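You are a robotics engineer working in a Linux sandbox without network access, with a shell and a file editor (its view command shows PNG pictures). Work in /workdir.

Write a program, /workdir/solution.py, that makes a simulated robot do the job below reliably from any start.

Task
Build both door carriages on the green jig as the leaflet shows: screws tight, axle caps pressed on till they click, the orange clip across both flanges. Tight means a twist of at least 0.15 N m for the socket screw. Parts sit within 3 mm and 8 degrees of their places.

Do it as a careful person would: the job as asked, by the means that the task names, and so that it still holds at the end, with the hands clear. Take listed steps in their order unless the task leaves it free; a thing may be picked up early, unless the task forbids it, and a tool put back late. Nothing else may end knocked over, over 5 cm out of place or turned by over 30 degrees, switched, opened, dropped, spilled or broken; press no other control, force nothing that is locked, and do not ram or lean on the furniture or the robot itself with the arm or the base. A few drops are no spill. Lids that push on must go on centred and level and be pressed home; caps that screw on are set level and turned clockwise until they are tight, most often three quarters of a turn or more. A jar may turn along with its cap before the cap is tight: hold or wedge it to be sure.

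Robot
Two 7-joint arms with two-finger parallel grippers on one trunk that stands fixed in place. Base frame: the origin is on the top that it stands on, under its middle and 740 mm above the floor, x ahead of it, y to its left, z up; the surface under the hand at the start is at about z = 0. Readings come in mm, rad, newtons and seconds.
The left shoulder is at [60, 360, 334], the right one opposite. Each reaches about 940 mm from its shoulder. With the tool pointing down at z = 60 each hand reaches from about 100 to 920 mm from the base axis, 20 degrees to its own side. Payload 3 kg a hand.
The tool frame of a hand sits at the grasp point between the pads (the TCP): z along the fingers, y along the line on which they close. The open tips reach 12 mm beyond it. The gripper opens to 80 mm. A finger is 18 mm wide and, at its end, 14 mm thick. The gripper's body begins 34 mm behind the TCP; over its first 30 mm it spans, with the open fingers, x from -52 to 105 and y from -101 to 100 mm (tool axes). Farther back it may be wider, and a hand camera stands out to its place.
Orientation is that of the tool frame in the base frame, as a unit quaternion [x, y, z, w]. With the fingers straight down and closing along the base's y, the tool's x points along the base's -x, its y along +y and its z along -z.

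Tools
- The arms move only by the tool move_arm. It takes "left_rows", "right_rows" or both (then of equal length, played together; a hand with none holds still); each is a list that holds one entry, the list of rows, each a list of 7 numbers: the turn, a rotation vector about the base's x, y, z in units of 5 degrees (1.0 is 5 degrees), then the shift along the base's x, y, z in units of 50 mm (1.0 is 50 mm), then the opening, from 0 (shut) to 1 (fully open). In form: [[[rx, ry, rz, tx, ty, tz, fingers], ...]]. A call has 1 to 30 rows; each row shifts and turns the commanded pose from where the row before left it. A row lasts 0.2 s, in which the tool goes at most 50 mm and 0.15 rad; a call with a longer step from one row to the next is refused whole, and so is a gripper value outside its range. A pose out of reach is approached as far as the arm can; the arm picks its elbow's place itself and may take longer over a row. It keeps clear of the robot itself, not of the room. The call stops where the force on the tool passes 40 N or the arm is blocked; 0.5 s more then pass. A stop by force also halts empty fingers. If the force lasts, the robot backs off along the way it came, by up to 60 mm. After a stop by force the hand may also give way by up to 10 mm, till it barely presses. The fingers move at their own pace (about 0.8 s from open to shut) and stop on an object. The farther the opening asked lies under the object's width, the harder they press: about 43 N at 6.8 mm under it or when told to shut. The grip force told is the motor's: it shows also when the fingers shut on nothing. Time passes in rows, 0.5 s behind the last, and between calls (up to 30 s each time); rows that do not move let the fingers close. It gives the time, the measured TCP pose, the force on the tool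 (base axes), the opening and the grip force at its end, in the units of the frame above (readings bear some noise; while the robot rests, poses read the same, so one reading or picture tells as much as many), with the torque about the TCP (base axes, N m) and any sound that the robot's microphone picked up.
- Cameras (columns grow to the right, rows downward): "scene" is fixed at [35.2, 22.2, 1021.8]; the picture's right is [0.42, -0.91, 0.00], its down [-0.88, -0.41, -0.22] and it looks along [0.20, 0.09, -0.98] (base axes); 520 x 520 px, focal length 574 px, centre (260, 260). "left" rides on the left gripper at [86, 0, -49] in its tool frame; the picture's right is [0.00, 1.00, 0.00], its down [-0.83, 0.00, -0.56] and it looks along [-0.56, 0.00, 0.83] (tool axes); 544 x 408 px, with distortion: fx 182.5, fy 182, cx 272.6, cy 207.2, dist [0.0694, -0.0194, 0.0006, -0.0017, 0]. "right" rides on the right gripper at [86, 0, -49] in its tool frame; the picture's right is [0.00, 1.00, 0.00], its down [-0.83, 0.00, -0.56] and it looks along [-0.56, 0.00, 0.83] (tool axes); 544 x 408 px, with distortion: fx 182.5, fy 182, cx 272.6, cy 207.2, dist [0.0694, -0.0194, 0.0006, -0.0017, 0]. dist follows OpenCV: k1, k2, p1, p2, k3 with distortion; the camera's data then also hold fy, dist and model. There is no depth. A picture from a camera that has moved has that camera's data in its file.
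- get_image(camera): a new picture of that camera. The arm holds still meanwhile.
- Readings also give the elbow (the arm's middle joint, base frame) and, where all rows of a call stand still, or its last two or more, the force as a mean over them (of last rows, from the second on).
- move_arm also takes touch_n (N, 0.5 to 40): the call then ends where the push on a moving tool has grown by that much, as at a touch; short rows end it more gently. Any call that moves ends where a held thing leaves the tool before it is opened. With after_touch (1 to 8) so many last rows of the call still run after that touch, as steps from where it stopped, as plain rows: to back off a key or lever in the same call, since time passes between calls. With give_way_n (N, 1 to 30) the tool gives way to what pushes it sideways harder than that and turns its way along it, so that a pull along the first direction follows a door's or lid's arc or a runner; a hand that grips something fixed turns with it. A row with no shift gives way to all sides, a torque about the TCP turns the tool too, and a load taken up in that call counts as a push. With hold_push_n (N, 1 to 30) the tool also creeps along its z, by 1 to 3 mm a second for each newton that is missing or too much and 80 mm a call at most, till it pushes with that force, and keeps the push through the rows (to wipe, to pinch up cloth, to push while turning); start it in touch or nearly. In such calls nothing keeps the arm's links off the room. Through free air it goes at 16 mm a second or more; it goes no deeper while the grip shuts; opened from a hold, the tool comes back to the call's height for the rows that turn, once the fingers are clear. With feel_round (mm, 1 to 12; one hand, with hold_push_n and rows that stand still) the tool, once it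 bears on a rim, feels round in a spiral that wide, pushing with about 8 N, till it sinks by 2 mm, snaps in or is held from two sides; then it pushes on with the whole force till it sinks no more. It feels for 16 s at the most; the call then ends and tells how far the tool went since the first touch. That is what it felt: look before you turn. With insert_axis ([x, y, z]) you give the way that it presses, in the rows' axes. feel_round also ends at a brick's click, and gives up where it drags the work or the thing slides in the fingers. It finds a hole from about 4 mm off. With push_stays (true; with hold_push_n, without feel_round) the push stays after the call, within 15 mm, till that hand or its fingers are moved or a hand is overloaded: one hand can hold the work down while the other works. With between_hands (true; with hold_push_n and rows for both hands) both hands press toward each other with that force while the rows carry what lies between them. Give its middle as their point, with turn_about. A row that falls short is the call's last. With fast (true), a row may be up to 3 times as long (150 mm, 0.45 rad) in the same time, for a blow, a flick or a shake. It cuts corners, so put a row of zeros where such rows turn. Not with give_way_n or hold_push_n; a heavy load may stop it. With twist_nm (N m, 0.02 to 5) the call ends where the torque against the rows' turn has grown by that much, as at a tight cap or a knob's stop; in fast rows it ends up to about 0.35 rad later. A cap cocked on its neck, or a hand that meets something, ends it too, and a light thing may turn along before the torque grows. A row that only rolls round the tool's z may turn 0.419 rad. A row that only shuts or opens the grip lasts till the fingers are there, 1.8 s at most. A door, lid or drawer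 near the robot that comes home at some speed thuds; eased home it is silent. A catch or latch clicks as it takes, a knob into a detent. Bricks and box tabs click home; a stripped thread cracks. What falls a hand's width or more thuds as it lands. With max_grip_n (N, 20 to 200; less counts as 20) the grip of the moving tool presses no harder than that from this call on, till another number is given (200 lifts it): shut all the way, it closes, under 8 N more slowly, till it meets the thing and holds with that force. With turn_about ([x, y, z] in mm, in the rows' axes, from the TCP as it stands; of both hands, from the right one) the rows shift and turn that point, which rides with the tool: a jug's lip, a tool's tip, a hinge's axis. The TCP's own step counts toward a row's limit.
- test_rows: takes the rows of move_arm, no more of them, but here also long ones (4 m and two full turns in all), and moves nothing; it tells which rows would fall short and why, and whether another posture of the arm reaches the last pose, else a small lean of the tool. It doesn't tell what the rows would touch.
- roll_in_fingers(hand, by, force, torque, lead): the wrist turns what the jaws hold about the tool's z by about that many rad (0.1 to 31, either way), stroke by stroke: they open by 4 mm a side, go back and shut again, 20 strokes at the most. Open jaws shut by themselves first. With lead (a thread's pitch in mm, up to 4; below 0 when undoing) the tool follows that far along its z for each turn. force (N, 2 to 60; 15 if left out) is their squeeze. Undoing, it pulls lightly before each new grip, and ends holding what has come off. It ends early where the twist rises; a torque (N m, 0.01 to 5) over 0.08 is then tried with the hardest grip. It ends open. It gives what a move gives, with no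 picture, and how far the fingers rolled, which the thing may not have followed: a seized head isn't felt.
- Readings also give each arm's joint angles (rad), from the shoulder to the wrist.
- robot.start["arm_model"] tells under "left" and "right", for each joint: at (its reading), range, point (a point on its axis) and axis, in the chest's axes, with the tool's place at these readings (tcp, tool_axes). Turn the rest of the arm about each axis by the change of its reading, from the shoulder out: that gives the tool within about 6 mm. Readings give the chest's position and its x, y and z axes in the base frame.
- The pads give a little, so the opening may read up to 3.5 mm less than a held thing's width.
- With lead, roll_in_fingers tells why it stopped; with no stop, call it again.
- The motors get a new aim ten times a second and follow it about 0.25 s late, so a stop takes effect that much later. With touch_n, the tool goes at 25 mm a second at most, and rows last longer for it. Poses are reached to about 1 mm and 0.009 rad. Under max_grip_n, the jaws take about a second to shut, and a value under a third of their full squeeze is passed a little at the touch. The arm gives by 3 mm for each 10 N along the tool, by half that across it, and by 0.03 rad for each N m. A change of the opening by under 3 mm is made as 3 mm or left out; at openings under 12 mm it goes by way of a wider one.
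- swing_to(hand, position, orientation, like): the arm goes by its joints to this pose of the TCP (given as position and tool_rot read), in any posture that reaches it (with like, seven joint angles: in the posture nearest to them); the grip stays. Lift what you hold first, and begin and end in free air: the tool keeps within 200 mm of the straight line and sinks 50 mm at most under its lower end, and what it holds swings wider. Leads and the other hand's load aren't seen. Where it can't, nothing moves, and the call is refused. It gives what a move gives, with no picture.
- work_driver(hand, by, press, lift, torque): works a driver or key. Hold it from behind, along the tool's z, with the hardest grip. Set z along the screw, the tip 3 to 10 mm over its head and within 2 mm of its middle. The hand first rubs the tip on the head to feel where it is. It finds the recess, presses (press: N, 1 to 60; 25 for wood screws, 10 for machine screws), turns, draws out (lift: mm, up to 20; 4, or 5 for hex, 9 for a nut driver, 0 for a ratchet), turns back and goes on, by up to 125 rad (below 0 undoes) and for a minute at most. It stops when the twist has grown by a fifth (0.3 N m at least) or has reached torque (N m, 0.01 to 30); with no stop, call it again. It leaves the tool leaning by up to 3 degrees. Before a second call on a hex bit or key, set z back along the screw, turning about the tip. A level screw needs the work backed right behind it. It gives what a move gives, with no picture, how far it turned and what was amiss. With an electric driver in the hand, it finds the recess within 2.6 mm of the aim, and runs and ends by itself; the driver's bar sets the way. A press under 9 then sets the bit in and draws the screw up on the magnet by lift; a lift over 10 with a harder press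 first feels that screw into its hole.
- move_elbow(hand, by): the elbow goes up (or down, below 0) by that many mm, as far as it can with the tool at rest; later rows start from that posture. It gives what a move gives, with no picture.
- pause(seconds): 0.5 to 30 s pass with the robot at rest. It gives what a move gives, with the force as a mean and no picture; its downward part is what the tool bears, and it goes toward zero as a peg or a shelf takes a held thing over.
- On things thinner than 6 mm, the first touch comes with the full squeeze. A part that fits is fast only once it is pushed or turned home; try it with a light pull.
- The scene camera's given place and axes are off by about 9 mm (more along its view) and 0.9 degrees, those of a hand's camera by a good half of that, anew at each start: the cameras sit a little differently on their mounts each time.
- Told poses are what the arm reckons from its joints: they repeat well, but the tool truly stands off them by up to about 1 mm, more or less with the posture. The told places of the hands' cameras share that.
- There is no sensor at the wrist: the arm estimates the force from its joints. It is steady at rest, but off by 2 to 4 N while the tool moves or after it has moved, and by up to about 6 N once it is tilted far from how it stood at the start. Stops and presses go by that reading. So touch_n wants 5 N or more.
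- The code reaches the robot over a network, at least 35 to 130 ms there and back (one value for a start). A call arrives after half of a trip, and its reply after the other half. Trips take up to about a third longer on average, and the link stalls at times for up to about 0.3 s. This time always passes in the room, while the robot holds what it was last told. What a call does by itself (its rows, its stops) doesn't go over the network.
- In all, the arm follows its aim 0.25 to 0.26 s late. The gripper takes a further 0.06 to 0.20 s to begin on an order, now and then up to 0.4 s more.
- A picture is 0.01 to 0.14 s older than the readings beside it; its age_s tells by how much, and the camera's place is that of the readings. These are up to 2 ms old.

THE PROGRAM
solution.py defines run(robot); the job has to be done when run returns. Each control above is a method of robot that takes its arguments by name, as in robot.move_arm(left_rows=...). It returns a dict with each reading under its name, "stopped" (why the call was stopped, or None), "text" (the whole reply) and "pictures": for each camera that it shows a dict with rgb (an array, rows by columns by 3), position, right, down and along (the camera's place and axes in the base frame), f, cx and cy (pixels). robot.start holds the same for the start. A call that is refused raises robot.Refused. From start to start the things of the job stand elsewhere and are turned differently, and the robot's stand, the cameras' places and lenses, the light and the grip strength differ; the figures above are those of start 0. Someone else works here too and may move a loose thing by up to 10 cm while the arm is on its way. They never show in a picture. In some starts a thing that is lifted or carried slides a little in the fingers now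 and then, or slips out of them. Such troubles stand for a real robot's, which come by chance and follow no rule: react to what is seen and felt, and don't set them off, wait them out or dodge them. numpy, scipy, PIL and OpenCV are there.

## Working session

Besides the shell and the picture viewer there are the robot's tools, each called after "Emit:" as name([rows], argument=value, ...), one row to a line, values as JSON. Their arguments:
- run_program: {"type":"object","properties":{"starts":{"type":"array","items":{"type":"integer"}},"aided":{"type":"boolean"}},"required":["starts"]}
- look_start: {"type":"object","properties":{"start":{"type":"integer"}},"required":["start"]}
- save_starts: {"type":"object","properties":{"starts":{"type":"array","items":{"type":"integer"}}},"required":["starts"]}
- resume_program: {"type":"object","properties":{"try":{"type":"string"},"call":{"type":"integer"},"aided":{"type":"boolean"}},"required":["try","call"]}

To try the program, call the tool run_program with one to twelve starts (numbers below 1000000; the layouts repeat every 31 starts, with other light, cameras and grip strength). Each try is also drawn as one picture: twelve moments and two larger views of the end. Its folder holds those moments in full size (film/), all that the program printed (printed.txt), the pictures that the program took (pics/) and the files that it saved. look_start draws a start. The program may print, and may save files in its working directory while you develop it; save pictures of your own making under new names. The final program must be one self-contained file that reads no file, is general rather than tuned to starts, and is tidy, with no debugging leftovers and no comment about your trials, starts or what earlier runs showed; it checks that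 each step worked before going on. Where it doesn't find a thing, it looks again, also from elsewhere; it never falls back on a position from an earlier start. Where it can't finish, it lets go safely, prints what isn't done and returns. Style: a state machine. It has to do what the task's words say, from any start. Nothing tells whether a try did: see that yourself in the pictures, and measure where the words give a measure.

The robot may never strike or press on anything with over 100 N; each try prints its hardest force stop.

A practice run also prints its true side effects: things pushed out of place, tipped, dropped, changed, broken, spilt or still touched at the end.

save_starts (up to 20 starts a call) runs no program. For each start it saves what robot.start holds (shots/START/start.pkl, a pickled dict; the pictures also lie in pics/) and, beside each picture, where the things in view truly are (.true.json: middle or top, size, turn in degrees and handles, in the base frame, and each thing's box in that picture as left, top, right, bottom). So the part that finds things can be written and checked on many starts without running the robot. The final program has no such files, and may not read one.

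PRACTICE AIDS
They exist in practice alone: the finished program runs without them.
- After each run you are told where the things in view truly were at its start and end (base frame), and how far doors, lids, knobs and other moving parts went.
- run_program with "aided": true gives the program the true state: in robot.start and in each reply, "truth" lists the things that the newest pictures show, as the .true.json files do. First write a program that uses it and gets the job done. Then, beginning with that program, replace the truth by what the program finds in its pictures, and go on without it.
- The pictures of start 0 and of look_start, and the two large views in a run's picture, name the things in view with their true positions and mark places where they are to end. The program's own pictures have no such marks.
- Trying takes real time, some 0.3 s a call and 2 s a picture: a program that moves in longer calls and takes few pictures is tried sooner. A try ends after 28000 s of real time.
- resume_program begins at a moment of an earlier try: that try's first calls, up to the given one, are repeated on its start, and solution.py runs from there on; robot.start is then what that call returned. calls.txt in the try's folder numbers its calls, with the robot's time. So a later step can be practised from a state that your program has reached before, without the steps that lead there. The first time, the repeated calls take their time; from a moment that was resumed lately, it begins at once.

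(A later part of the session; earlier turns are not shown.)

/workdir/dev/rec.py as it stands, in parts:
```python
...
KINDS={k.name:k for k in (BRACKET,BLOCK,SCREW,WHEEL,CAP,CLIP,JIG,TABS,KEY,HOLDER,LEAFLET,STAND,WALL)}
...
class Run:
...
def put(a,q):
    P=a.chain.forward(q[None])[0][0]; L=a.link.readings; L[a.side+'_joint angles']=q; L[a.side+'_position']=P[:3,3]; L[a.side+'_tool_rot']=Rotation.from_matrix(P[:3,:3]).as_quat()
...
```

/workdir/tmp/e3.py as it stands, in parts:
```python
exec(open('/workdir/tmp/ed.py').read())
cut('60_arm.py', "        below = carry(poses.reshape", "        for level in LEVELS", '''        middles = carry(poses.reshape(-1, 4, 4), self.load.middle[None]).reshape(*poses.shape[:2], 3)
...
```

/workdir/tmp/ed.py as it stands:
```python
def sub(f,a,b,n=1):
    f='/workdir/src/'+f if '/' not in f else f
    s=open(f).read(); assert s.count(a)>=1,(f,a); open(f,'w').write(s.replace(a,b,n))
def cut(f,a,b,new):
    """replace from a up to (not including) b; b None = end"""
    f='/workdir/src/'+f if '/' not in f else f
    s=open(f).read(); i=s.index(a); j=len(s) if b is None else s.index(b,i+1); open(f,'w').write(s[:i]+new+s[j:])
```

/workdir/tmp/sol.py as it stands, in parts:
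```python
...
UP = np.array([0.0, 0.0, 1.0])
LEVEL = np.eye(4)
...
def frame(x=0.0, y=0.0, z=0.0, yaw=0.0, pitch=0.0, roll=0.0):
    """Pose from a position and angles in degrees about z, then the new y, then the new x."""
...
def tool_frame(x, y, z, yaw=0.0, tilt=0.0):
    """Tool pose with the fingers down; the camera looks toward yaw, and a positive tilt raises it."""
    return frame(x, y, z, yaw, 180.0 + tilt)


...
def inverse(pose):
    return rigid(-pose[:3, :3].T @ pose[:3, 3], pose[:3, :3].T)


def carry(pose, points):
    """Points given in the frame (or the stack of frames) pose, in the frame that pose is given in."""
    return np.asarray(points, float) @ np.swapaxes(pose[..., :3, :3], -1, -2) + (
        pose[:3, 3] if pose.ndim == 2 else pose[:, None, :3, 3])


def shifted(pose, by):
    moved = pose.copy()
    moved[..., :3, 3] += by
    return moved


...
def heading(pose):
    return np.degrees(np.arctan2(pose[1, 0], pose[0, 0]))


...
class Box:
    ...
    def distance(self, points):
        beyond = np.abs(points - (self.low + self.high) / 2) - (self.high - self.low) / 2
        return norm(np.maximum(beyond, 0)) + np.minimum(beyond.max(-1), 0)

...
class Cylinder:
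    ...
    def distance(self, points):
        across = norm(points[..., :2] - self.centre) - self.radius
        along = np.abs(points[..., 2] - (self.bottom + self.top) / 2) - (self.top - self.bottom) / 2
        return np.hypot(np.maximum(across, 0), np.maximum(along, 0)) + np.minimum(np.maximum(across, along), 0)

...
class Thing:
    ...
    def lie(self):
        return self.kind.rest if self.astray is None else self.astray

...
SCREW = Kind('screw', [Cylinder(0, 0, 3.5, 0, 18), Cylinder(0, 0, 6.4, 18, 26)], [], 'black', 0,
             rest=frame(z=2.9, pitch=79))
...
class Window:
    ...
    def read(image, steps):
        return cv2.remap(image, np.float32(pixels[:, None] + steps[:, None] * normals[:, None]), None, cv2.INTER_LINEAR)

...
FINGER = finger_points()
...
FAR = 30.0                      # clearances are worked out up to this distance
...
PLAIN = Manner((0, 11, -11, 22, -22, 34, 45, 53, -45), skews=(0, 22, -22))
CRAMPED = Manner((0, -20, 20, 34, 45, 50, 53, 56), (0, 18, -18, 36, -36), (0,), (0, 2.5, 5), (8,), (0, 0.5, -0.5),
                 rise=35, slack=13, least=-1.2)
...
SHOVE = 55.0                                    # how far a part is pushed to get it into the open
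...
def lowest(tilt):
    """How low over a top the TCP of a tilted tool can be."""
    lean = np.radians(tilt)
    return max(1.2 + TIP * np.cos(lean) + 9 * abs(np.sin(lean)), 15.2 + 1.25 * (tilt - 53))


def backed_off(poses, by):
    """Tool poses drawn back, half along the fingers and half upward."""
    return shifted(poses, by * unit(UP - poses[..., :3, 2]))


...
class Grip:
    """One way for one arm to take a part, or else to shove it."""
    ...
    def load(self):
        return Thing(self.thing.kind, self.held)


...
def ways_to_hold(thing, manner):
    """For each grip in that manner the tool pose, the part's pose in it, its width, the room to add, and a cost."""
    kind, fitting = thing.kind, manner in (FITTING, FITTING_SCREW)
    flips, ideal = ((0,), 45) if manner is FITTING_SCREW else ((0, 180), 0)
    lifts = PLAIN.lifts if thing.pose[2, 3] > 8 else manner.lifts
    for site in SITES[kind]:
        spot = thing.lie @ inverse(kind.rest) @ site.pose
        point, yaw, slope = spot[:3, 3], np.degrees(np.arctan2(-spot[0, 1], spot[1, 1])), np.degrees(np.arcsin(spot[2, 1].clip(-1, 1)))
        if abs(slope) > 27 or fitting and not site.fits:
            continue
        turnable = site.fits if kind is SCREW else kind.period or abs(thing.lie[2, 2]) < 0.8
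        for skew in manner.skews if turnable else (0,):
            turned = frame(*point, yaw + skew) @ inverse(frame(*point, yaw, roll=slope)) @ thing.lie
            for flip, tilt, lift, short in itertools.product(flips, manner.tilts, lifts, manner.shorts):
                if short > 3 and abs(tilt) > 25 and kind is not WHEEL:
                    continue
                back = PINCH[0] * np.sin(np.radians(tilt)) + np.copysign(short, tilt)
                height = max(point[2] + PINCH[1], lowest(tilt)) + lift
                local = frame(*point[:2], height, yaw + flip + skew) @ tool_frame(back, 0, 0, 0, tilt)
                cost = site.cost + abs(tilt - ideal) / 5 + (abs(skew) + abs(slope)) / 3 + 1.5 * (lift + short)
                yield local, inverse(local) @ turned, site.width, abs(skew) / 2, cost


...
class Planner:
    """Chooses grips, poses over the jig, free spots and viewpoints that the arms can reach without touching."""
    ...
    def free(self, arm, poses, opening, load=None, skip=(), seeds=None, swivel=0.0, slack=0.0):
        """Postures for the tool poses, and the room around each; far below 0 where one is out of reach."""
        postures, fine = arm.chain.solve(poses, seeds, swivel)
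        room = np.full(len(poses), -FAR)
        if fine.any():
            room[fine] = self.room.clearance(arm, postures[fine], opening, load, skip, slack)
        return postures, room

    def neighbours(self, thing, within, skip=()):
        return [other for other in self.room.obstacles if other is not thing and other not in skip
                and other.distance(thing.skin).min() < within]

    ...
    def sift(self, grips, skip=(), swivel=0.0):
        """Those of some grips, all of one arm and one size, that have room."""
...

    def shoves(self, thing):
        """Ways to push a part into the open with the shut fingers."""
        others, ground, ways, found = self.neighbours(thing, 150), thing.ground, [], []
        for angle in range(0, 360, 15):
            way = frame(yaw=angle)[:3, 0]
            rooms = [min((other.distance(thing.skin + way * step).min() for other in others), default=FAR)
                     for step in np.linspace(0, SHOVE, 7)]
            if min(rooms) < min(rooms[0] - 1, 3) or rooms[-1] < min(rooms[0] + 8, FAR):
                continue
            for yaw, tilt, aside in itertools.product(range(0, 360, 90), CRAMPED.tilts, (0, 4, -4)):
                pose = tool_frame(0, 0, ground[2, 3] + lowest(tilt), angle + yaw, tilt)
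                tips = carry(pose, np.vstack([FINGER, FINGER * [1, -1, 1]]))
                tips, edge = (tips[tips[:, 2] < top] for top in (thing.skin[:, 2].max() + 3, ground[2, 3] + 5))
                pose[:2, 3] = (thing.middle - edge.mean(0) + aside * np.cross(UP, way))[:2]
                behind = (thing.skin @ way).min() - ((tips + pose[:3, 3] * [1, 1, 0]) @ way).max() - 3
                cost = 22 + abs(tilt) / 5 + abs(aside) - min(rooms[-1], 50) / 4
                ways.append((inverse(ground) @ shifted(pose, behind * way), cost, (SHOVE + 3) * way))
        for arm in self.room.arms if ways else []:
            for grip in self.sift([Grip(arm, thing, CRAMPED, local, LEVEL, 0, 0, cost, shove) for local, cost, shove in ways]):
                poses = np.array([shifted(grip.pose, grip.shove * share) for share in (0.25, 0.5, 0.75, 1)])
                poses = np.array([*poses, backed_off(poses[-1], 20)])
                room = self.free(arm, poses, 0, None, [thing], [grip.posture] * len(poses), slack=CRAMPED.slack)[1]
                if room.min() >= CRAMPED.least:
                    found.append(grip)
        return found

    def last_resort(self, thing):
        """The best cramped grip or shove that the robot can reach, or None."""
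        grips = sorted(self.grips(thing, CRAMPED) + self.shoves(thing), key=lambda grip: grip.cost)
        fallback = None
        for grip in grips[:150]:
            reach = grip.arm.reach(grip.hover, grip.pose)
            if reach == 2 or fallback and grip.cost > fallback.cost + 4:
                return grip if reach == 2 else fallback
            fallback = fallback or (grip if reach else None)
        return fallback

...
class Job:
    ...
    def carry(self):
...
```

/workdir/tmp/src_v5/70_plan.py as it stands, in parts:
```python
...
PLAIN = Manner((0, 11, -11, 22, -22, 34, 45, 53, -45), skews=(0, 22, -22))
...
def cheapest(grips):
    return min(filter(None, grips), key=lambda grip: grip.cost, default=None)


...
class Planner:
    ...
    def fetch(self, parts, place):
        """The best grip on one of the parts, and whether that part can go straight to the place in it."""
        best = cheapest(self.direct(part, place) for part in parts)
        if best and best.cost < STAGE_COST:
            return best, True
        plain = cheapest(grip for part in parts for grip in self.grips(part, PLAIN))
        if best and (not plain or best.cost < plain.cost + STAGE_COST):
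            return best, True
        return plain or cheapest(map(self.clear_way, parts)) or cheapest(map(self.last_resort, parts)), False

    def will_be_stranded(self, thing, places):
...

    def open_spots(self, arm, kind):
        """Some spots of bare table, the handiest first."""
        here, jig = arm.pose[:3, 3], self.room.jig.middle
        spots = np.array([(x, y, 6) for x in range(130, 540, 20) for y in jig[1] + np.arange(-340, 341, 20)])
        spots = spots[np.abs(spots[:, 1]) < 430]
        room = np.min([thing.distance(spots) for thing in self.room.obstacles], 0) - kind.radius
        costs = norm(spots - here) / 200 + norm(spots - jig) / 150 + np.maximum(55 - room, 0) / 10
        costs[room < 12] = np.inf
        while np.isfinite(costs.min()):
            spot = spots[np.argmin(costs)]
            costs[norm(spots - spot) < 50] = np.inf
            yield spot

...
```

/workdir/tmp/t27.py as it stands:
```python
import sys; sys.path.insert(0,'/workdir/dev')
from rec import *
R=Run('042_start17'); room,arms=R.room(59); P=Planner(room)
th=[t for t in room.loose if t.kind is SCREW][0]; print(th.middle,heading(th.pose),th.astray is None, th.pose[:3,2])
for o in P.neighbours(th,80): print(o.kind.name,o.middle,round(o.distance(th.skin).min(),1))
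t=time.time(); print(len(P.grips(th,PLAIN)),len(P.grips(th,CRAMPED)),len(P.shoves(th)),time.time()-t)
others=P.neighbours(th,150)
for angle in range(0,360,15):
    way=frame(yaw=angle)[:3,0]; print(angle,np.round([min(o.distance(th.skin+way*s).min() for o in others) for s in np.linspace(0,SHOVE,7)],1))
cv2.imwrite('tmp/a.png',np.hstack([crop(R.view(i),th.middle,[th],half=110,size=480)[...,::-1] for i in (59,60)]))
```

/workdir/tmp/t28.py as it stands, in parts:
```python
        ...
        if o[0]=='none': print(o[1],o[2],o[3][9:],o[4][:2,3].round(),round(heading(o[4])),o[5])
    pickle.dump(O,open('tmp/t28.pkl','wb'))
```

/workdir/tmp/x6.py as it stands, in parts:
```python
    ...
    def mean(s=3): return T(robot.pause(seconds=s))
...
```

View /workdir/tmp/a.png

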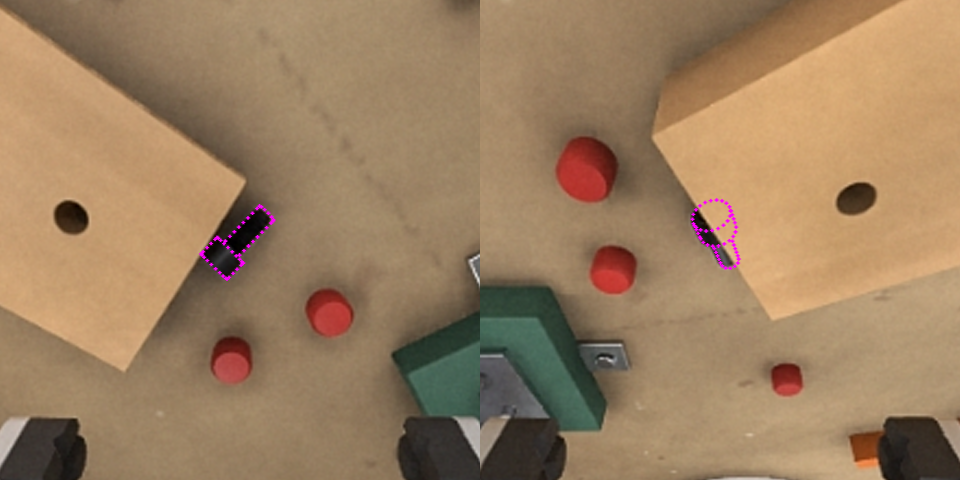

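```bash
cd /workdir; cat dev/lg.sh dev/brief.sh; cat dev/spy.py; grep -n -i "screw" runs/042_start17/log.txt | head -40; ls runs/042_start17; ls shots
```

```text
#!/bin/bash
# lg.sh run from to
awk -v a=$2 -v b=$3 '{ if (match($0,/#[0-9]+/)) n=substr($0,RSTART+1,RLENGTH-1)+0; if (n>=a && n<=b) print }' /workdir/runs/$1/log.txt | sed -E 's/stopped in row [0-9]* \([a-z]* hand\)://; s/; the commanded.*//; s/the force on the tool changed by as much as was asked/TOUCH/; s/the torque grew by the amount asked/TWIST/; s/move_ //; s/^ +/ /; s/-0\.0/0/g; s/\.0([],])/\1/g; s/, /,/g' | cut -c1-200
#!/bin/bash
# brief.sh run from to : states, grips, troubles
/workdir/dev/lg.sh $1 $2 $3 | grep "^==\|grip \|TROUBLE\|locate\|XX\|REFUSED" | grep -v "^== CHOOSE\|^== RECOVER" | sed -E 's/^== ([A-Z]+) .* (#[0-9]+)$/\1\2/; s/ shove False//; s/ astray False//; s/ cpu [0-9.]+//' | awk '/^[A-Z]+#/{printf "%s ", $0; n=1; next} {if(n)print ""; n=0; print}'; echo


# ---- development spy (not part of the final program)
import pickle, time, os, sys, traceback
LOGF = open('log.txt', 'w', buffering=1); REC = []; CTX = {'state': None, 'job': None, 'truth': []}
def say(*a): print(*a, file=LOGF)
def r1(v): return np.round(np.array(v, float), 1).tolist()
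NAMES = {'bracket': 'roller bracket', 'block': 'anti-jump block', 'wheel': 'door wheel', 'clip': 'pair clip', 'cap': 'axle cap', 'screw': 'socket screw', 'jig': 'jig'}
def true_of(th):
    c = [t for t in CTX['truth'] if t['name'] == NAMES.get(th.kind.name)]
    if not c: return ''
    t = min(c, key=lambda t: norm(np.array(t['centre']) - th.middle))
    return f"TRUE d={r1(np.array(t['centre']) - th.middle)} yaw={t['yaw']} tilt={t['tilt']}"
_call = Link.call
def call(s, control, **k):
    t = time.time()
    try: r = _call(s, control, **k)
    except Blocked as e: say('      REFUSED', e); raise
    if control == 'get_image': CTX['img'] = r; return r
    if control == 'test_rows':
        CTX['n'] = CTX.get('n', 0) + 1; say(f"      #{CTX['n']} test", r['text'][:400].replace('\n', ' | ')); return r
    side = k.get('hand') or ('left' if 'left_rows' in k else 'right'); rows = k.get(side + '_rows', [[]])[0]
    o = {a: b for a, b in k.items() if not a.endswith('_rows') and a not in ('hand', 'like', 'orientation', 'position', 'insert_axis')}
    extra = [l[:150] for l in r['text'].split('\n') if not l.startswith(('left', 'right', 'chest', 'clock', 'stops so', 'hardest press'))]
    CTX['n'] = CTX.get('n', 0) + 1
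    say(f"      #{CTX['n']} {r['clock']:.1f} {control[:5]} {side[0]} n={len(rows)} {o or ''} at {r[side + '_position']} F{r[side + '_wrist_force']} op {r[side + '_opening']} {CTX['state'] == 'TIGHTEN' and 'T%s g%s' % (r[side + '_wrist_torque'], r[side + '_finger_force']) or ''} {extra or ''}")
    CTX['text'] = r['text']
    return r
Link.call = call
def look(s):
    o = s.link.call('get_image', camera=s.side); CTX['truth'] = o.get('truth', []); CTX['n'] = CTX.get('n', 0) + 1
    others = np.vstack([arm.balls(arm.joints) for arm in s.room.arms if arm is not s])
    v = View(s.camera, o['pictures'][s.side], s.told, s.opening, others); j = CTX['job']
    REC.append(dict(n=CTX['n'], state=CTX['state'], side=s.side, told=s.told, opening=s.opening, others=others, truth=CTX['truth'], pic={a: b for a, b in o['pictures'][s.side].items() if a != 'rgb'},
        png=cv2.imencode('.png', np.asarray(o['pictures'][s.side]['rgb']))[1], place=j.place and j.place.name, load=s.load and (s.load.kind.name, s.load.pose.copy()), joints=[a.joints for a in j.arms],
        loose=[(t.kind.name, t.pose.copy(), t.doubt, t.checked, t.astray) for t in j.room.loose], fitted=[(p.name, p.part.pose.copy()) for p in j.places if p.part], jig=j.room.jig and j.room.jig.pose.copy()))
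    say(f"      #{CTX['n']} look {s.side[0]} [{len(REC) - 1}]")
    return v
Arm.look = look
_refit = Room.refit
def refit(s, thing, view, play, *a, **k):
    seen = _refit(s, thing, view, play, *a, **k); nm = [n for n, v in globals().items() if v is play]
    say(f"    refit {thing.kind.name} {nm} moved {r1(seen.thing.middle - thing.middle)} turn {r1(np.degrees(turn_between(thing.pose, seen.thing.pose)))} sup {seen.support:.2f} out {seen.outline:.2f} fill {seen.fill:.2f} -> {r1(seen.thing.middle)} {heading(seen.thing.pose):.1f}", true_of(seen.thing))
    return seen
Room.refit = refit
_locate = locate
def locate(kind, *a):
    seen = _locate(kind, *a); t = seen.thing
    say(f"    locate {kind.name} {r1(t.middle)} tilt {np.degrees(np.arccos(t.pose[2, 2].clip(-1, 1))):.0f} out {seen.outline:.2f} sup {seen.support:.2f} shown {seen.shown:.2f}", true_of(t)); return seen
_step = Job.step
def step(s, state):
    CTX['state'], CTX['job'] = state.name, s; t = time.process_time(); old = s.trouble
    say(f"== {state.name} {s.place and s.place.name} #{CTX.get('n', 0)}")
    new = _step(s, state)
    if s.trouble is not old and not isinstance(s.trouble, Trouble): print(''.join(traceback.format_exception(s.trouble))[-600:])
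    if s.trouble is not old: say('  !! TROUBLE', s.trouble); CTX.setdefault('troubles', []).append(f"#{CTX['n']} {state.name} {s.place and s.place.kind.name}: {str(s.trouble)[:70]}")
    if state is State.SURVEY: say('  loose', [(t.kind.name, r1(t.middle), round(float(t.doubt), 1)) for t in s.room.loose], 'missing', {k.name: n for k, n in s.missing().items()})
    if state is State.CHOOSE and new in (State.APPROACH, State.SHOVE):
        g = s.grip; say(f"  grip {g.thing.kind.name} {r1(g.thing.middle)} {g.arm.side} direct={s.direct} yaw {heading(g.pose @ frame(pitch=180)):.0f} tilt {np.degrees(np.arcsin(g.pose[2, 0])):.0f} shove {g.shove is not None and r1(g.shove)} astray {g.thing.astray is not None} at {r1(g.local[:3, 3])} w {g.width} op {g.opening} cost {g.cost:.1f} cpu {time.process_time() - t:.1f}")
    CTX.setdefault('count', Counter())[state.name] += 1
    return new
Job.step = step
_run = run
def run(robot):
    t = time.time()
    try: _run(robot)
    except Exception: say(traceback.format_exc()); print(traceback.format_exc()[-700:])
    j = CTX['job']
    pickle.dump(dict(rec=REC, start={k: v for k, v in robot.start.items() if k != 'pictures'}, cams={a.side: a.camera.__dict__ for a in j.arms}, fixtures=[(t.kind.name, t.pose) for t in j.room.fixtures]), open('rec.pkl', 'wb'))
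    c = CTX.get('count', Counter())
    print(f"clock {j.link.readings['clock']:.0f} real {time.time() - t:.0f} cpu {time.process_time():.0f} calls {CTX['n']} stage {c['STAGE']} search {c['SEARCH']} inspect {c['INSPECT']} shove {c['SHOVE']} approach {c['APPROACH']}")
    for x in CTX.get('troubles', [])[:8]: print(x)
def restore(robot, name, n):
    """a Job as it stood at the look numbered n of an earlier run"""
    d = pickle.load(open(f'/workdir/runs/{name}/rec.pkl', 'rb')); r = [x for x in d['rec'] if x['n'] <= n][-1]
    nxt = [x for x in d['rec'] if x['n'] > n and x['state'] != 'SURVEY']
    if r['state'] in ('SURVEY', 'CHECK', 'TIGHTEN'): r = dict(nxt[0], side=r['side'], load=None)
    for k in ('arm_model',): robot.start[k] = d['start'][k]
    KINDS = {k.name: k for k in (BRACKET, BLOCK, SCREW, WHEEL, CAP, CLIP, JIG, TABS, KEY, HOLDER, LEAFLET, STAND, WALL)}
    j = Job(robot); room = j.room; CTX['job'] = j; CTX['n'] = n
    for a in j.arms:
        a.camera.__dict__.update(d['cams'][a.side])
        if a.side == r['side']: j.arm = room.working = a
    room.fixtures = [Thing(KINDS[k], P) for k, P in d['fixtures']]; room.jig = Thing(JIG, r['jig']); room.loose = [Thing(KINDS[k[0]], *k[1:]) for k in r['loose']]
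    j.places = lay_out(room.jig)
    for p in j.places:
        if p.name in dict(r['fitted']):
            p.part = Thing(p.kind, dict(r['fitted'])[p.name]); room.fitted.append(p.part); p.done = p.kind is not SCREW or p.part.pose[2, 3] < 20
    j.place = next((p for p in j.places if not p.done), None)
    return j
def drive(j, state, until=lambda j, s: False):
    while state is not State.END and not until(j, state): state = j.step(state)
    return state
52:  loose [('block', [407.4, -569.5, 11.0], 1.7), ('clip', [227.6, -469.7, 8.9], 1.8), ('cap', [298.3, -373.8, 5.1], 1.6), ('cap', [299.9, -510.9, 5.1], 1.6), ('cap', [380.4, -299.0, 5.1], 1.6), ('cap', [421.9, -300.3, 5.1], 1.7), ('screw', [384.2, -151.7, 5.4], 0.9), ('screw', [395.4, -339.4, 5.4], 2.4), ('bracket', [132.0, -89.6, 13.0], 1.8), ('block', [183.3, -200.8, 11.0], 1.8), ('wheel', [354.4, 91.7, 5.8], 1.1), ('wheel', [272.3, 112.8, 5.8], 1.0), ('wheel', [517.8, 99.1, 5.8], 1.7), ('bracket', [246.0, 258.3, 13.0], 1.8), ('wheel', [370.4, 419.0, 5.8], 1.6)] missing {}
250:  grip screw [384.2, -151.7, 5.4] right direct=True yaw -6 tilt 41 shove False astray False at [24.2, 0.0, 16.7] w 13 op 28.0 cost 2.2 cpu 0.1
251:== APPROACH screw in the left bracket #173
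256:    refit screw ['ON_TOP'] moved [0.1, 0.0, -0.0] turn [0.0, 0.0, -0.0] sup 0.73 out 0.60 fill 0.94 -> [384.8, -151.5, 5.4] -5.9 TRUE d=[0.2, -0.5, -0.4] yaw=-130.0 tilt=79
257:== PICK screw in the left bracket #177
264:    refit screw ['GRIPPED'] moved [-0.0, -0.0, -0.0] turn [0.0, -0.0, -0.1] sup 0.63 out 0.27 fill 0.99 -> [384.8, -151.1, 5.4] -5.9 TRUE d=[0.2, 0.1, -0.4] yaw=-129.0 tilt=79
266:== CARRY screw in the left bracket #184
273:    refit screw ['STEADY'] moved [-0.0, -0.1, -0.1] turn [-0.0, 0.0, -0.0] sup 0.53 out 0.53 fill 1.00 -> [309.6, -44.0, 70.5] 179.7 TRUE d=[0.4, -0.0, -0.5] yaw=16.0 tilt=0
274:    refit screw ['SLID'] moved [-0.0, -0.1, -0.2] turn [-0.0, 0.0, 0.0] sup 0.55 out 0.53 fill 1.00 -> [309.6, -44.0, 70.4] 179.7 TRUE d=[0.4, -0.0, -0.4] yaw=16.0 tilt=0
277:== FIT screw in the left bracket #191
279:    refit screw ['STEADY'] moved [-0.0, -0.0, -0.1] turn [-0.0, 0.0, 0.0] sup 0.64 out 0.59 fill 0.99 -> [309.3, -43.9, 53.5] -179.8 TRUE d=[0.7, -1.1, -0.5] yaw=16.0 tilt=0
280:    refit screw ['SLID'] moved [-0.0, -0.0, -0.2] turn [-0.0, 0.0, 0.0] sup 0.64 out 0.59 fill 0.99 -> [309.3, -43.9, 53.5] -179.8 TRUE d=[0.7, -1.1, -0.5] yaw=16.0 tilt=0
286:== CHECK screw in the left bracket #196
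288:    refit screw ['SETTLED'] moved [0.7, 0.0, -0.0] turn [-0.0, 0.0, 0.0] sup 0.62 out 0.43 fill 0.94 -> [309.8, -44.0, 35.0] -90.1 TRUE d=[0.2, -1.0, -0.0] yaw=15.0 tilt=0
289:== CHOOSE screw in the left bracket #197
290:== TIGHTEN screw in the left bracket #197
293:    refit screw ['SETTLED'] moved [-0.1, -0.4, -0.0] turn [-0.0, 0.0, -0.0] sup 0.82 out 0.39 fill 0.63 -> [309.6, -44.4, 35.0] -90.1 TRUE d=[0.4, -0.6, -0.0] yaw=15.0 tilt=0
394:    refit screw ['STEADY'] moved [0.0, -0.1, 0.0] turn [0.0, -0.0, -0.0] sup 0.35 out 0.40 fill 0.46 -> [309.6, -44.5, 35.0] -90.1 TRUE d=[0.4, -0.5, -4.0] yaw=-5.0 tilt=0
395:    refit screw ['STEADY'] moved [0.0, -0.1, 0.0] turn [0.0, 0.0, -0.0] sup 0.79 out 0.41 fill 0.41 -> [309.6, -44.5, 31.0] -90.1 TRUE d=[0.4, -0.5, -0.0] yaw=-5.0 tilt=0
396:== CHOOSE screw in the left bracket #299
397:  !! TROUBLE no way to take a screw
398:== RECOVER screw in the right bracket #299
400:== CHOOSE screw in the right bracket #300
401:== INSPECT screw in the right bracket #300
409:    locate screw [395.6, -339.3, 5.5] tilt 77 out 0.70 sup 0.70 shown 0.60 TRUE d=[0.4, 0.3, -0.5] yaw=-110.0 tilt=79
410:== CHOOSE screw in the right bracket #307
411:  !! TROUBLE no way to take a screw
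412:== RECOVER screw in the right bracket #307
414:== CHOOSE screw in the right bracket #308
415:== INSPECT screw in the right bracket #308
423:    locate screw [395.4, -339.2, 5.6] tilt 79 out 0.71 sup 0.65 shown 0.57 TRUE d=[0.6, 0.2, -0.6] yaw=-110.0 tilt=79
424:== CHOOSE screw in the right bracket #315
425:  !! TROUBLE no way to take a screw
426:== RECOVER screw in the right bracket #315
428:== CHOOSE screw in the right bracket #316
429:== INSPECT screw in the right bracket #316
437:    locate screw [395.3, -339.3, 5.5] tilt 78 out 0.71 sup 0.65 shown 0.57 TRUE d=[0.7, 0.3, -0.5] yaw=-110.0 tilt=79
438:== CHOOSE screw in the right bracket #323
439:  !! TROUBLE no way to take a screw
440:== RECOVER screw in the right bracket #323
calls.txt
film
film.png
log.txt
pics
printed.txt
rec.pkl
solution.py
0
1
10
11
2
3
4
5
6
7
8
9
```

```bash
cd /workdir; cat tmp/ed.py; cat src/50_chain.py | head -50
```

```text
def sub(f,a,b,n=1):
    f='/workdir/src/'+f if '/' not in f else f
    s=open(f).read(); assert s.count(a)>=1,(f,a); open(f,'w').write(s.replace(a,b,n))
def cut(f,a,b,new):
    """replace from a up to (not including) b; b None = end"""
    f='/workdir/src/'+f if '/' not in f else f
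    s=open(f).read(); i=s.index(a); j=len(s) if b is None else s.index(b,i+1); open(f,'w').write(s[:i]+new+s[j:])

# ------------------------------------------------------------------------------------------ kinematics

def ball_row(start, end, radius, count):
    return [(*point, radius) for point in np.linspace(start, end, count)]


def finger_points():
    """Outline of the finger on the +y side, for a shut gripper."""
    points = [(x, y, TIP) for x in np.linspace(-9, 9, 4) for y in np.linspace(0, 14.5, 4)]
    for z, inner, outer in ((8, 0, 15.5), (3, 0, 16.5), (-3, 0, 18), (-10, 5, 21), (-18, 10, 25), (-27, 10, 26)):
        middle = (inner + outer) / 2
        points += [(x, y, z) for x in (-9, 9) for y in (inner, middle, outer)] + [(0, outer, z)]
    return np.array(points, float)


TIP = 12.7                      # how far the finger tips reach beyond the TCP
FINGER = finger_points()
PALM = np.array(                # gripper body, camera and wrist flange as balls in the tool frame
    [ball for x in (-15, 15) for z in (-51, -78, -105) for ball in ball_row((x, -85, z), (x, 85, z), 17, 8)]
    + ball_row((-36, -25, -56), (-36, 25, -56), 17, 3) + ball_row((-36, -25, -85), (-36, 25, -85), 17, 3)
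    + ball_row((90, -8, -48), (90, 8, -48), 17, 2) + ball_row((72, 0, -70), (42, 0, -98), 14, 3)
    + ball_row((45, -45, -135), (45, 45, -135), 30, 3) + ball_row((0, 0, -140), (0, 0, -240), 50, 4))


class Chain:
    """Kinematics of one arm; all methods work on stacks of postures."""

    def __init__(self, model, chest, sign):
        self.sign = sign
        self.rest = np.array(model['at'])
        self.low, self.high = np.array(model['range']).T
        self.points = np.array(model['point']) + chest
        self.axes = unit(np.array(model['axis']))
        self.cross = np.cross(np.eye(3)[None], self.axes[:, None])
        self.tool = rigid(np.array(model['tcp']) + chest,
                          Rotation.from_matrix(np.array(model['tool_axes']).T).as_matrix())
        self.shoulder = self.points[0]

    def forward(self, joints):
        """Tool poses, and a point and the direction of each joint's axis."""
        angles = (joints - self.rest)[:, :, None, None]
        turns = np.eye(3) + np.sin(angles) * self.cross + (1 - np.cos(angles)) * (self.cross @ self.cross)
        pose = np.tile(np.eye(4), (len(joints), 1, 1))
        rotation, shift = pose[:, :3, :3], pose[:, :3, 3]
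        points, axes = np.empty((2, len(joints), 7, 3))
        for k in range(7):
            points[:, k] = rotation @ self.points[k] + shift
            axes[:, k] = rotation @ self.axes[k]
            rotation[:] = rotation @ turns[:, k]
```

```bash
cd /workdir; cat > tmp/e1.py <<'EOF'
exec(open('/workdir/tmp/ed.py').read())
cut('70_plan.py','    def shoves(self, thing):','    def last_resort(','''    def ways_to_shove(self, thing):
        """For each shove that leaves a part more in the open the tool pose over the ground, a cost, and the shift."""
        others, ground, skin = self.neighbours(thing, 150), thing.ground, thing.skin
        faces = [heading(other.pose) + turn for other in self.neighbours(thing, 15) if other.kind.period
                 for turn in range(0, 360, 90)]
        fingers = np.vstack([FINGER, FINGER * [1, -1, 1]])
        for angle in [*range(0, 360, 15), *faces]:
            way = frame(yaw=angle)[:3, 0]
            rooms = [min((other.distance(skin + way * step).min() for other in others), default=FAR)
                     for step in np.linspace(0, SHOVE, 7)]
            if min(rooms) < min(rooms[0] - 1, 3) or rooms[-1] < min(rooms[0] + 8, FAR):
                continue
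            slants = [0] + [slant for face in faces if 2 < abs(slant := (face - angle + 180) % 360 - 180) < 25]
            for slant, yaw, tilt in itertools.product(slants, range(0, 360, 90), CRAMPED.tilts):
                pose = tool_frame(0, 0, ground[2, 3] + lowest(tilt), angle + slant + yaw, tilt)
                tips, front = carry(pose, fingers), frame(yaw=angle + slant)[:3, 0]
                tips, edge = (tips[tips[:, 2] < top] for top in (skin[:, 2].max() + 3, ground[2, 3] + 5))
                start = (thing.middle - edge.mean(0)) * [1, 1, 0]
                start += ((skin @ front).min() - ((tips + start) @ front).max() - 3) * front
                for aside in (0, 4, -4, 7.5, -7.5):
                    cost = 22 + (abs(tilt) + abs(slant)) / 5 + abs(aside) - min(rooms[-1], 50) / 4
                    yield inverse(ground) @ shifted(pose, start + aside * np.cross(UP, front)), cost, (SHOVE + 3) * way

    def shoves(self, thing):
        """The ways to push a part into the open with the shut fingers that touch nothing else."""
        ways, found = list(self.ways_to_shove(thing)), []
        for arm in self.room.arms if ways else []:
            grips = self.sift([Grip(arm, thing, CRAMPED, local, LEVEL, 0, 0, cost, shove) for local, cost, shove in ways])
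            for grip in sorted(grips, key=lambda grip: grip.cost)[:150]:
                poses = np.array([shifted(grip.pose, grip.shove * share) for share in (0.25, 0.5, 0.75, 1)])
                poses = np.array([*poses, backed_off(poses[-1], 20)])
                room = self.free(arm, poses, 0, None, [thing], [grip.posture] * len(poses), slack=CRAMPED.slack)[1]
                if room.min() >= CRAMPED.least:
                    found.append(grip)
        return found

''')
sub('70_plan.py','''        turnable = site.fits if kind is SCREW else kind.period or abs(thing.lie[2, 2]) < 0.8
        for skew in manner.skews if turnable else (0,):
''','''        turnable = kind.period or abs(thing.lie[2, 2]) < 0.8
        most = (19 if kind is SCREW and not site.fits else 90) if turnable else 1
        for skew in [skew for skew in manner.skews if abs(skew) < most]:
''')
sub('70_plan.py','(0, 18, -18, 36, -36)','(0, 9, -9, 18, -18, 36, -36)')
EOF
python tmp/e1.py; dev/build.sh; cat dev/sol.py | head; python tmp/t27.py | head -8
```

```text
2531 solution.py
[ 395.3 -339.3    5.4] 13.883994679500812 True [1.  0.2 0.2]
jig tabs [ 315.1 -119.8    2.5] 71.1
key holder [ 447.6 -408.2   41. ] -0.0
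cap [ 380.6 -298.8    5.1] 29.9
cap [ 422.  -300.1    5.1] 26.0
jig [ 315.  -119.8   13.4] 69.7
0 29 18 1.7913579940795898
0 [ -0.   -4.1  -8.1 -10.8 -11.8  -9.1  -7.8]cat: dev/sol.py: No such file or directory
```

```bash
cd /workdir; cat >> tmp/t27.py <<'EOF'
for g in sorted(P.grips(th,CRAMPED),key=lambda g:g.cost)[:5]+sorted(P.shoves(th),key=lambda g:g.cost)[:5]:
    print(g.arm.side,round(g.cost,1),g.pose[:3,3],round(heading(g.pose@frame(pitch=180))),round(np.degrees(np.arcsin(g.pose[2,0]))),g.width,g.opening,g.shove)
EOF
python tmp/t27.py | tail -10; time python tmp/t28.py 25
```

```text
right 17.7 [ 394.6 -336.9   14.2] 113 0 27 39.5 None
right 19.9 [ 393.6 -334.6   14.2] 113 0 27 39.5 None
right 20.2 [ 394.2 -337.1   14.2] 122 0 27 44.0 None
right 22.2 [ 394.2 -337.1   14.2] 122 0 27 44.0 None
left 22.5 [ 394.6 -336.9   14.2] 113 0 27 39.5 None
right 24.0 [ 425.2 -320.1   13.9] 116 0 0 0 [-52.  -25.6  -0. ]
right 24.1 [ 425.2 -320.1   13.9] -64 0 0 0 [-52.  -25.6  -0. ]
right 25.6 [ 425.2 -320.1   13.9] 116 0 0 0 [-56. -15.  -0.]
right 25.6 [ 425.2 -320.1   13.9] -64 0 0 0 [-56. -15.  -0.]
left 28.7 [ 425.2 -320.1   13.9] -64 0 0 0 [-52.  -25.6  -0. ]
Counter({'direct': 71, 'none': 50, 'plain': 45, 'cramped': 37, 'shove': 20, 'clear': 2}) max t 15.14462399482727
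Counter({'jig': 61, 'arm base': 48, 'leaflet': 41, 'key holder': 41, 'jig tabs': 19, 'post': 9, 'leaflet stand': 6})
wheel post 12 [62. 46.] 38 10.3
cap leaflet stand 12 [ 580. -290.] -39 5.1
screw leaflet 12 [554. -42.] 92 1.7
cap post 12 [68. 15.] 11 12.0
block arm base 13 [130. 288.] 110 8.3
block arm base 13 [  81. -264.] 90 1.0
screw leaflet 13 [522.  38.] -57 11.7
screw jig 13 [ 362. -197.] 141 5.9
clip leaflet 13 [538.  65.] 79 0.3
cap arm base 13 [138. 411.] -72 10.7
cap arm base 13 [ 69. 454.] -75 6.0
screw leaflet 13 [549. -31.] 144 1.2
screw arm base 14 [149. 363.] -96 7.6
cap arm base 14 [  86. -278.] -55 4.1
wheel post 14 [75. 17.] 44 10.5
block post 14 [70. 35.] -176 11.8
screw arm base 14 [145. 381.] -62 10.4
block leaflet stand 15 [ 591. -397.] 105 6.7
cap arm base 15 [  89. -274.] 2 9.0
cap arm base 15 [129. 307.] -5 5.5
cap arm base 15 [138. 387.] -97 0.4
cap jig 16 [256. -24.] -32 0.7
cap leaflet stand 16 [595. 185.] -107 6.6
cap leaflet 16 [538. -37.] 45 0.6
cap arm base 16 [ 67. 256.] -101 6.8
screw leaflet 16 [ 540. -189.] -87 1.4
cap key holder 16 [ 508. -335.] -69 0.1
cap arm base 17 [146. 326.] -20 10.3
clip arm base 17 [ 141. -349.] -75 0.3
screw arm base 17 [156. 325.] 142 1.7
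screw jig 17 [ 296. -277.] -157 4.3
wheel key holder 17 [ 423. -481.] -81 2.2
wheel arm base 17 [ 80. 263.] 132 8.0
clip arm base 18 [115. 287.] -125 6.3
screw leaflet 18 [ 504. -127.] -64 0.2
cap arm base 18 [ 140. -336.] -6 1.6
clip post 18 [ 72. -10.] -65 4.6
screw arm base 18 [ 132. -435.] 139 3.3
cap arm base 19 [ 146. -336.] 19 7.8
cap arm base 19 [142. 339.] -164 3.3
cap arm base 19 [ 80. 445.] -15 5.4
screw arm base 19 [  93. -461.] 101 5.6
screw arm base 19 [ 144. -426.] 122 6.2
cap arm base 20 [ 86. 277.] -164 5.0
block arm base 20 [119. 284.] -37 8.5
wheel post 20 [69. 34.] 167 9.8
cap jig tabs 20 [295. 245.] -168 1.0
clip leaflet 20 [531.  32.] -79 3.2
cap leaflet 20 [537. -58.] -26 3.1
screw arm base 20 [130. 439.] -144 4.7
real	3m38.435s
user	6m52.529s
sys	0m10.060s
```

```bash
cd /workdir; cat > tmp/t29.py <<'EOF'
import sys; sys.path.insert(0,'/workdir/dev')
from rec import *
from why import why
O=pickle.load(open('tmp/t28.pkl','rb'))
for o in O:
    if o[0]=='none' and o[2] not in ('arm base','post'):
        R=Run(o[3]); i=[k for k,r in enumerate(R.rec) if r['state']!='SURVEY'][0]
        room,arms=R.room(i); P=Planner(room)
        for a in arms: a.reach=lambda *p:2; put(a,a.parking)
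        kind=KINDS[o[1]]; room.loose.remove(next(t for t in room.loose if t.kind is kind)); th=Thing(kind,o[4]); room.loose.append(th)
        nb=[(x.kind.name,round(x.distance(th.skin).min()+x.kind.margin)) for x in P.neighbours(th,70)]
        room.loose=[th]
        print(o[1],o[3][9:],th.middle,round(heading(th.pose)),nb,len(P.grips(th,CRAMPED)),len(P.shoves(th)),'leaflet x',round(room.fixtures[0].pose[0,3]))
EOF
python tmp/t29.py
```

```text
cap 12 [ 579.6 -290.4    5.1] -39 [('leaflet', 10), ('leaflet stand', 5)] 0 0 leaflet x 558
screw 12 [553.4 -29.    5.4] 92 [('leaflet', 2), ('leaflet stand', 4)] 0 8 leaflet x 558
screw 13 [528.9  27.5   5.4] -57 [('leaflet', 12), ('leaflet stand', 15), ('bracket', 9)] 53 112 leaflet x 552
screw 13 [ 352.3 -189.1    5.4] 141 [('jig tabs', 11), ('key holder', 34), ('block', 68), ('jig', 6)] 0 0 leaflet x 552
clip 13 [537.5  65.4   8.8] 79 [('leaflet', 0), ('leaflet stand', 5), ('bracket', 8)] 0 46 leaflet x 552
screw 13 [538.3 -23.2   5.4] 144 [('leaflet', 1), ('leaflet stand', 5), ('bracket', 8)] 3 37 leaflet x 552
block 15 [ 591.4 -397.    11. ] 105 [('leaflet', 24), ('leaflet stand', 7)] 0 0 leaflet x 541
cap 16 [255.9 -23.8   5.1] -32 [('block', 3), ('bracket', 40), ('jig', 1)] 18 40 leaflet x 546
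cap 16 [594.7 184.7   5.1] -107 [('leaflet', 30), ('leaflet stand', 7)] 0 0 leaflet x 546
cap 16 [537.6 -36.9   5.1] 45 [('leaflet', 1), ('leaflet stand', 6)] 3 16 leaflet x 546
screw 16 [ 541.  -201.9    5.4] -87 [('leaflet', 1), ('leaflet stand', 4)] 0 0 leaflet x 546
cap 16 [ 508.5 -334.6    5.1] -69 [('key holder', 0)] 0 0 leaflet x 546
screw 17 [ 284.4 -282.     5.4] -157 [('jig tabs', 5), ('jig', 4)] 0 0 leaflet x 537
wheel 17 [ 423.3 -480.9    5.8] -81 [('key', 70), ('key holder', 2), ('block', 59)] 17 21 leaflet x 537
screw 18 [ 509.9 -138.4    5.4] -64 [('leaflet', 0), ('leaflet stand', 2), ('cap', 49)] 0 32 leaflet x 519
cap 20 [295.5 245.    5.1] -168 [('jig tabs', 1), ('wheel', 14), ('jig', 8)] 0 0 leaflet x 551
clip 20 [531.3  32.2   8.8] -79 [('leaflet', 3), ('leaflet stand', 8), ('block', 20), ('bracket', 34)] 0 73 leaflet x 551
cap 20 [537.4 -57.5   5.1] -26 [('leaflet', 3), ('leaflet stand', 8), ('block', 42)] 4 29 leaflet x 551
```

```bash
cd /workdir; cat > tmp/e2.py <<'EOF'
exec(open('/workdir/tmp/ed.py').read())
sub('70_plan.py','(0, 9, -9, 18, -18, 36, -36), (0,), (0, 2.5, 5), (8,), (0, 0.5, -0.5),\n                 rise=35','(0, 9, -9, 18, -18, 36, -36), (0, 4.5), (0, 2.5, 5), (8,),\n                 (0, 0.5, -0.5), rise=35')
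sub('70_plan.py','''            for slant, yaw, tilt in itertools.product(slants, range(0, 360, 90), CRAMPED.tilts):
                pose = tool_frame(0, 0, ground[2, 3] + lowest(tilt), angle + slant + yaw, tilt)''','''            for slant, yaw, tilt, lift in itertools.product(slants, range(0, 360, 90), CRAMPED.tilts, CRAMPED.lifts):
                pose = tool_frame(0, 0, ground[2, 3] + lowest(tilt) + lift, angle + slant + yaw, tilt)''')
sub('70_plan.py','ground[2, 3] + 5))\n                start','ground[2, 3] + lift + 5))\n                start')
sub('70_plan.py','+ abs(aside) - min(rooms[-1], 50) / 4','+ abs(aside) + 1.5 * lift - min(rooms[-1], 50) / 4')
sub('70_plan.py','''        return plain or cheapest(map(self.clear_way, parts)) or cheapest(map(self.last_resort, parts)), False
''','''        for way_out in self.clear_way, self.last_resort, self.thin_out:
            plain = plain or cheapest(map(way_out, parts))
        return plain, False
''')
sub('70_plan.py','''    def open_spots(self, arm, kind):''','''    def thin_out(self, thing):
        """A grip on the nearest of the loose parts around the thing that can be taken, or None."""
        others = sorted(self.neighbours(thing, 55), key=lambda other: other.distance(thing.skin).min())
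        return next((grip for other in others if other in self.room.loose for grip in self.grips(other, PLAIN)), None)

    def open_spots(self, arm, kind):''')
EOF
python tmp/e2.py; dev/build.sh; time python tmp/t28.py 25 | grep -v "arm base [0-9]\|post [0-9]"
```

```text
2538 solution.py
Counter({'direct': 71, 'plain': 45, 'cramped': 44, 'none': 34, 'shove': 22, 'clear': 9}) max t 30.204594612121582
Counter({'jig': 61, 'arm base': 48, 'leaflet': 41, 'key holder': 41, 'jig tabs': 19, 'post': 9, 'leaflet stand': 6})
cap leaflet stand 12 [ 580. -290.] -39 5.1
block leaflet stand 15 [ 591. -397.] 105 6.7
cap leaflet stand 16 [595. 185.] -107 6.6
screw leaflet 16 [ 540. -189.] -87 1.4
cap key holder 16 [ 508. -335.] -69 0.1
real	7m9.768s
user	13m9.744s
sys	0m31.407s
```

```bash
cd /workdir; for s in 12 13 14 15 16 18 19 20; do echo "-- $s"; cat runs/042_start$s/printed.txt; done; dev/brief.sh 042_start14 0 2000 | cut -c1-260 | tail -60
```

```text
-- 12
Both carriages are built.
clock 1224 real 1757 cpu 57 calls 871 stage 8 search 2 inspect 2 shove 0 approach 31
#557 CARRY wheel: the part left the fingers
-- 13
Both carriages are built.
clock 1104 real 1614 cpu 51 calls 748 stage 5 search 1 inspect 2 shove 1 approach 23
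-- 14
Both carriages are built.
clock 1348 real 1962 cpu 71 calls 1134 stage 10 search 2 inspect 5 shove 0 approach 34
#90 PICK bracket: the fingers met something on their way to the wheel
#210 APPROACH bracket: the right arm cannot get at the wheel
#248 PICK bracket: the fingers met something on their way to the wheel
#681 CARRY screw: the part left the fingers
#823 PICK wheel: the fingers did not close on the wheel
-- 15
Both carriages are built.
clock 1481 real 2212 cpu 95 calls 979 stage 13 search 4 inspect 9 shove 0 approach 33
#72 FIT bracket: the left bracket did not go down
#596 CARRY wheel: the part left the fingers
#780 STAGE cap: the part left the fingers
#835 STAGE cap: the part left the fingers
-- 16
Both carriages are built.
clock 1113 real 1723 cpu 63 calls 783 stage 5 search 0 inspect 3 shove 3 approach 21
-- 18
Both carriages are built.
clock 1023 real 1600 cpu 43 calls 737 stage 6 search 0 inspect 0 shove 0 approach 23
-- 19
Both carriages are built.
clock 898 real 1370 cpu 41 calls 670 stage 3 search 0 inspect 0 shove 0 approach 19
-- 20
Both carriages are built.
clock 1047 real 1588 cpu 52 calls 740 stage 6 search 0 inspect 1 shove 1 approach 24
 grip bracket [208.2,483.4,13] left direct=False yaw -14 tilt 34 at [28.2,-31.5,22.5] w 4 op 19.0 cost 12.1
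APPROACH#401 PICK#408 STAGE#414 
 grip bracket [450,179.1,13] left direct=True yaw -60 tilt -0 at [0,-31.5,20.5] w 4 op 19.0 cost 0.8
APPROACH#423 PICK#427 CARRY#434 FIT#439 CHECK#448 
 grip block [350.1,-154.5,11] left direct=True yaw 16 tilt 11 at [0,0.8,16] w 22 op 37.0 cost 3.0
APPROACH#449 PICK#453 CARRY#458 FIT#463 CHECK#470 
 grip block [609.3,-176.6,11] left direct=True yaw -135 tilt 11 at [0,0.8,16] w 22 op 37.0 cost 8.7
APPROACH#471 PICK#476 CARRY#483 FIT#487 CHECK#495 
 grip screw [190,99.2,5.4] right direct=False yaw 120 tilt 11 at [20.8,0,15.4] w 13 op 28.0 cost 5.0
APPROACH#496 PICK#505 STAGE#512 
 grip screw [130,100,5.4] right direct=True yaw 30 tilt 45 at [24.4,0,16.5] w 13 op 28.0 cost 1.4
APPROACH#518 PICK#523 CARRY#530 FIT#537 CHECK#543 TIGHTEN#544 
 grip screw [223.2,-297.4,5.4] right direct=False yaw 91 tilt 45 at [13,2.8,16.5] w 27 op 42.0 cost 15.6
APPROACH#653 PICK#657 STAGE#663 
 grip screw [390,-140,5.4] right direct=True yaw -60 tilt 41 at [24.2,0,16.7] w 13 op 28.0 cost 5.6
APPROACH#669 PICK#673 CARRY#678 
 !! TROUBLE the part left the fingers
SEARCH#683 INSPECT#685 
 locate screw [422.6,12.7,5.4] tilt 80 out 0.74 sup 0.70 shown 1.00 TRUE d=[-0.6,0.3,-0.4] yaw=-14.0 tilt=80
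 grip screw [422.6,12.7,5.4] right direct=True yaw 65 tilt 41 at [24.2,0,16.7] w 13 op 28.0 cost 1.8
APPROACH#694 PICK#698 CARRY#704 FIT#708 CHECK#716 TIGHTEN#717 
 grip wheel [130.5,198.5,5.8] right direct=True yaw 150 tilt -11 at [0.7,-0.4,15.4] w 34 op 49.0 cost 2.9
APPROACH#814 PICK#818 
 !! TROUBLE the fingers did not close on the wheel
INSPECT#825 
 locate wheel [120.1,175.5,48.9] tilt 31 out 0.19 sup 0.09 shown 1.00 TRUE d=[-60.1,-11.5,-42.9] yaw=7.0 tilt=0
SEARCH#832 INSPECT#834 
 locate wheel [60.5,163.2,5.7] tilt 1 out 0.91 sup 0.76 shown 1.00 TRUE d=[-0.5,0.8,0.3] yaw=7.0 tilt=0
 grip wheel [424.5,428.2,5.8] left direct=True yaw 15 tilt -0 at [0,0,14.5] w 34 op 49.0 cost 3.1
APPROACH#841 PICK#849 CARRY#856 FIT#859 CHECK#866 
 grip wheel [430.8,314,5.8] left direct=True yaw -75 tilt 0 at [0,0,14.5] w 34 op 49.0 cost 1.0
APPROACH#867 PICK#871 CARRY#878 FIT#883 CHECK#888 
 grip wheel [283.5,398.3,5.8] left direct=False yaw -30 tilt 22 at [1.3,-0.7,16.3] w 34 op 49.0 cost 4.9
APPROACH#889 PICK#893 STAGE#899 
 grip wheel [330,340,5.8] left direct=True yaw -61 tilt 11 at [-0.2,0.7,15.4] w 34 op 49.0 cost 2.9
APPROACH#905 
 grip wheel [330.1,339.8,5.8] left direct=True yaw -60 tilt 11 at [0.4,-0.7,15.4] w 34 op 49.0 cost 2.9
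APPROACH#909 PICK#913 CARRY#918 FIT#926 CHECK#935 
 grip wheel [60.5,163.2,5.8] right direct=False yaw -27 tilt 22 at [-1.3,0.7,16.3] w 34 op 49.0 cost 7.4
APPROACH#936 
 grip wheel [60.1,163.2,5.8] right direct=False yaw -30 tilt 22 at [1.3,-0.7,16.3] w 34 op 49.0 cost 4.4
APPROACH#945 PICK#949 STAGE#956 
 grip wheel [190,120,5.8] right direct=True yaw 41 tilt -0 at [0,0,14.5] w 34 op 49.0 cost 0.7
APPROACH#962 
 grip wheel [191.2,120.3,5.8] right direct=True yaw 45 tilt 0 at [0,0,14.5] w 34 op 49.0 cost 0.4
APPROACH#966 PICK#970 CARRY#975 FIT#980 CHECK#987 
 grip cap [343.8,-207.8,5.1] right direct=True yaw 75 tilt 0 at [0,0,14.5] w 16 op 31.0 cost 0.5
APPROACH#988 PICK#992 CARRY#997 FIT#1002 CHECK#1008 
 grip cap [504,-27.3,5.1] right direct=True yaw 0 tilt 0 at [0,0,14.5] w 16 op 31.0 cost 0.6
APPROACH#1009 PICK#1014 CARRY#1021 FIT#1024 CHECK#1032 
 grip cap [210,-181.2,5.1] left direct=True yaw -75 tilt -0 at [0,0,14.5] w 16 op 31.0 cost 3.8
APPROACH#1033 PICK#1043 CARRY#1048 FIT#1053 CHECK#1061 
 grip cap [68.6,-139.7,5.1] right direct=False yaw 90 tilt 22 at [0,1.5,16.3] w 16 op 31.0 cost 7.2
APPROACH#1062 PICK#1070 STAGE#1077 
 grip cap [190,40,5.1] right direct=True yaw 36 tilt -0 at [0,0,14.5] w 16 op 31.0 cost 0.6
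APPROACH#1083 
 grip cap [191.4,40.6,5.1] right direct=True yaw 45 tilt 0 at [0,0,14.5] w 16 op 31.0 cost 0.3
APPROACH#1087 PICK#1091 CARRY#1096 FIT#1100 CHECK#1106 
 grip clip [217.5,-70,8.9] right direct=True yaw 68 tilt 0 at [0,0,16] w 14 op 29.0 cost 0.3
APPROACH#1107 PICK#1111 CARRY#1118 FIT#1121 CHECK#1128 REVIEW#1129 FINISH#1131 
```

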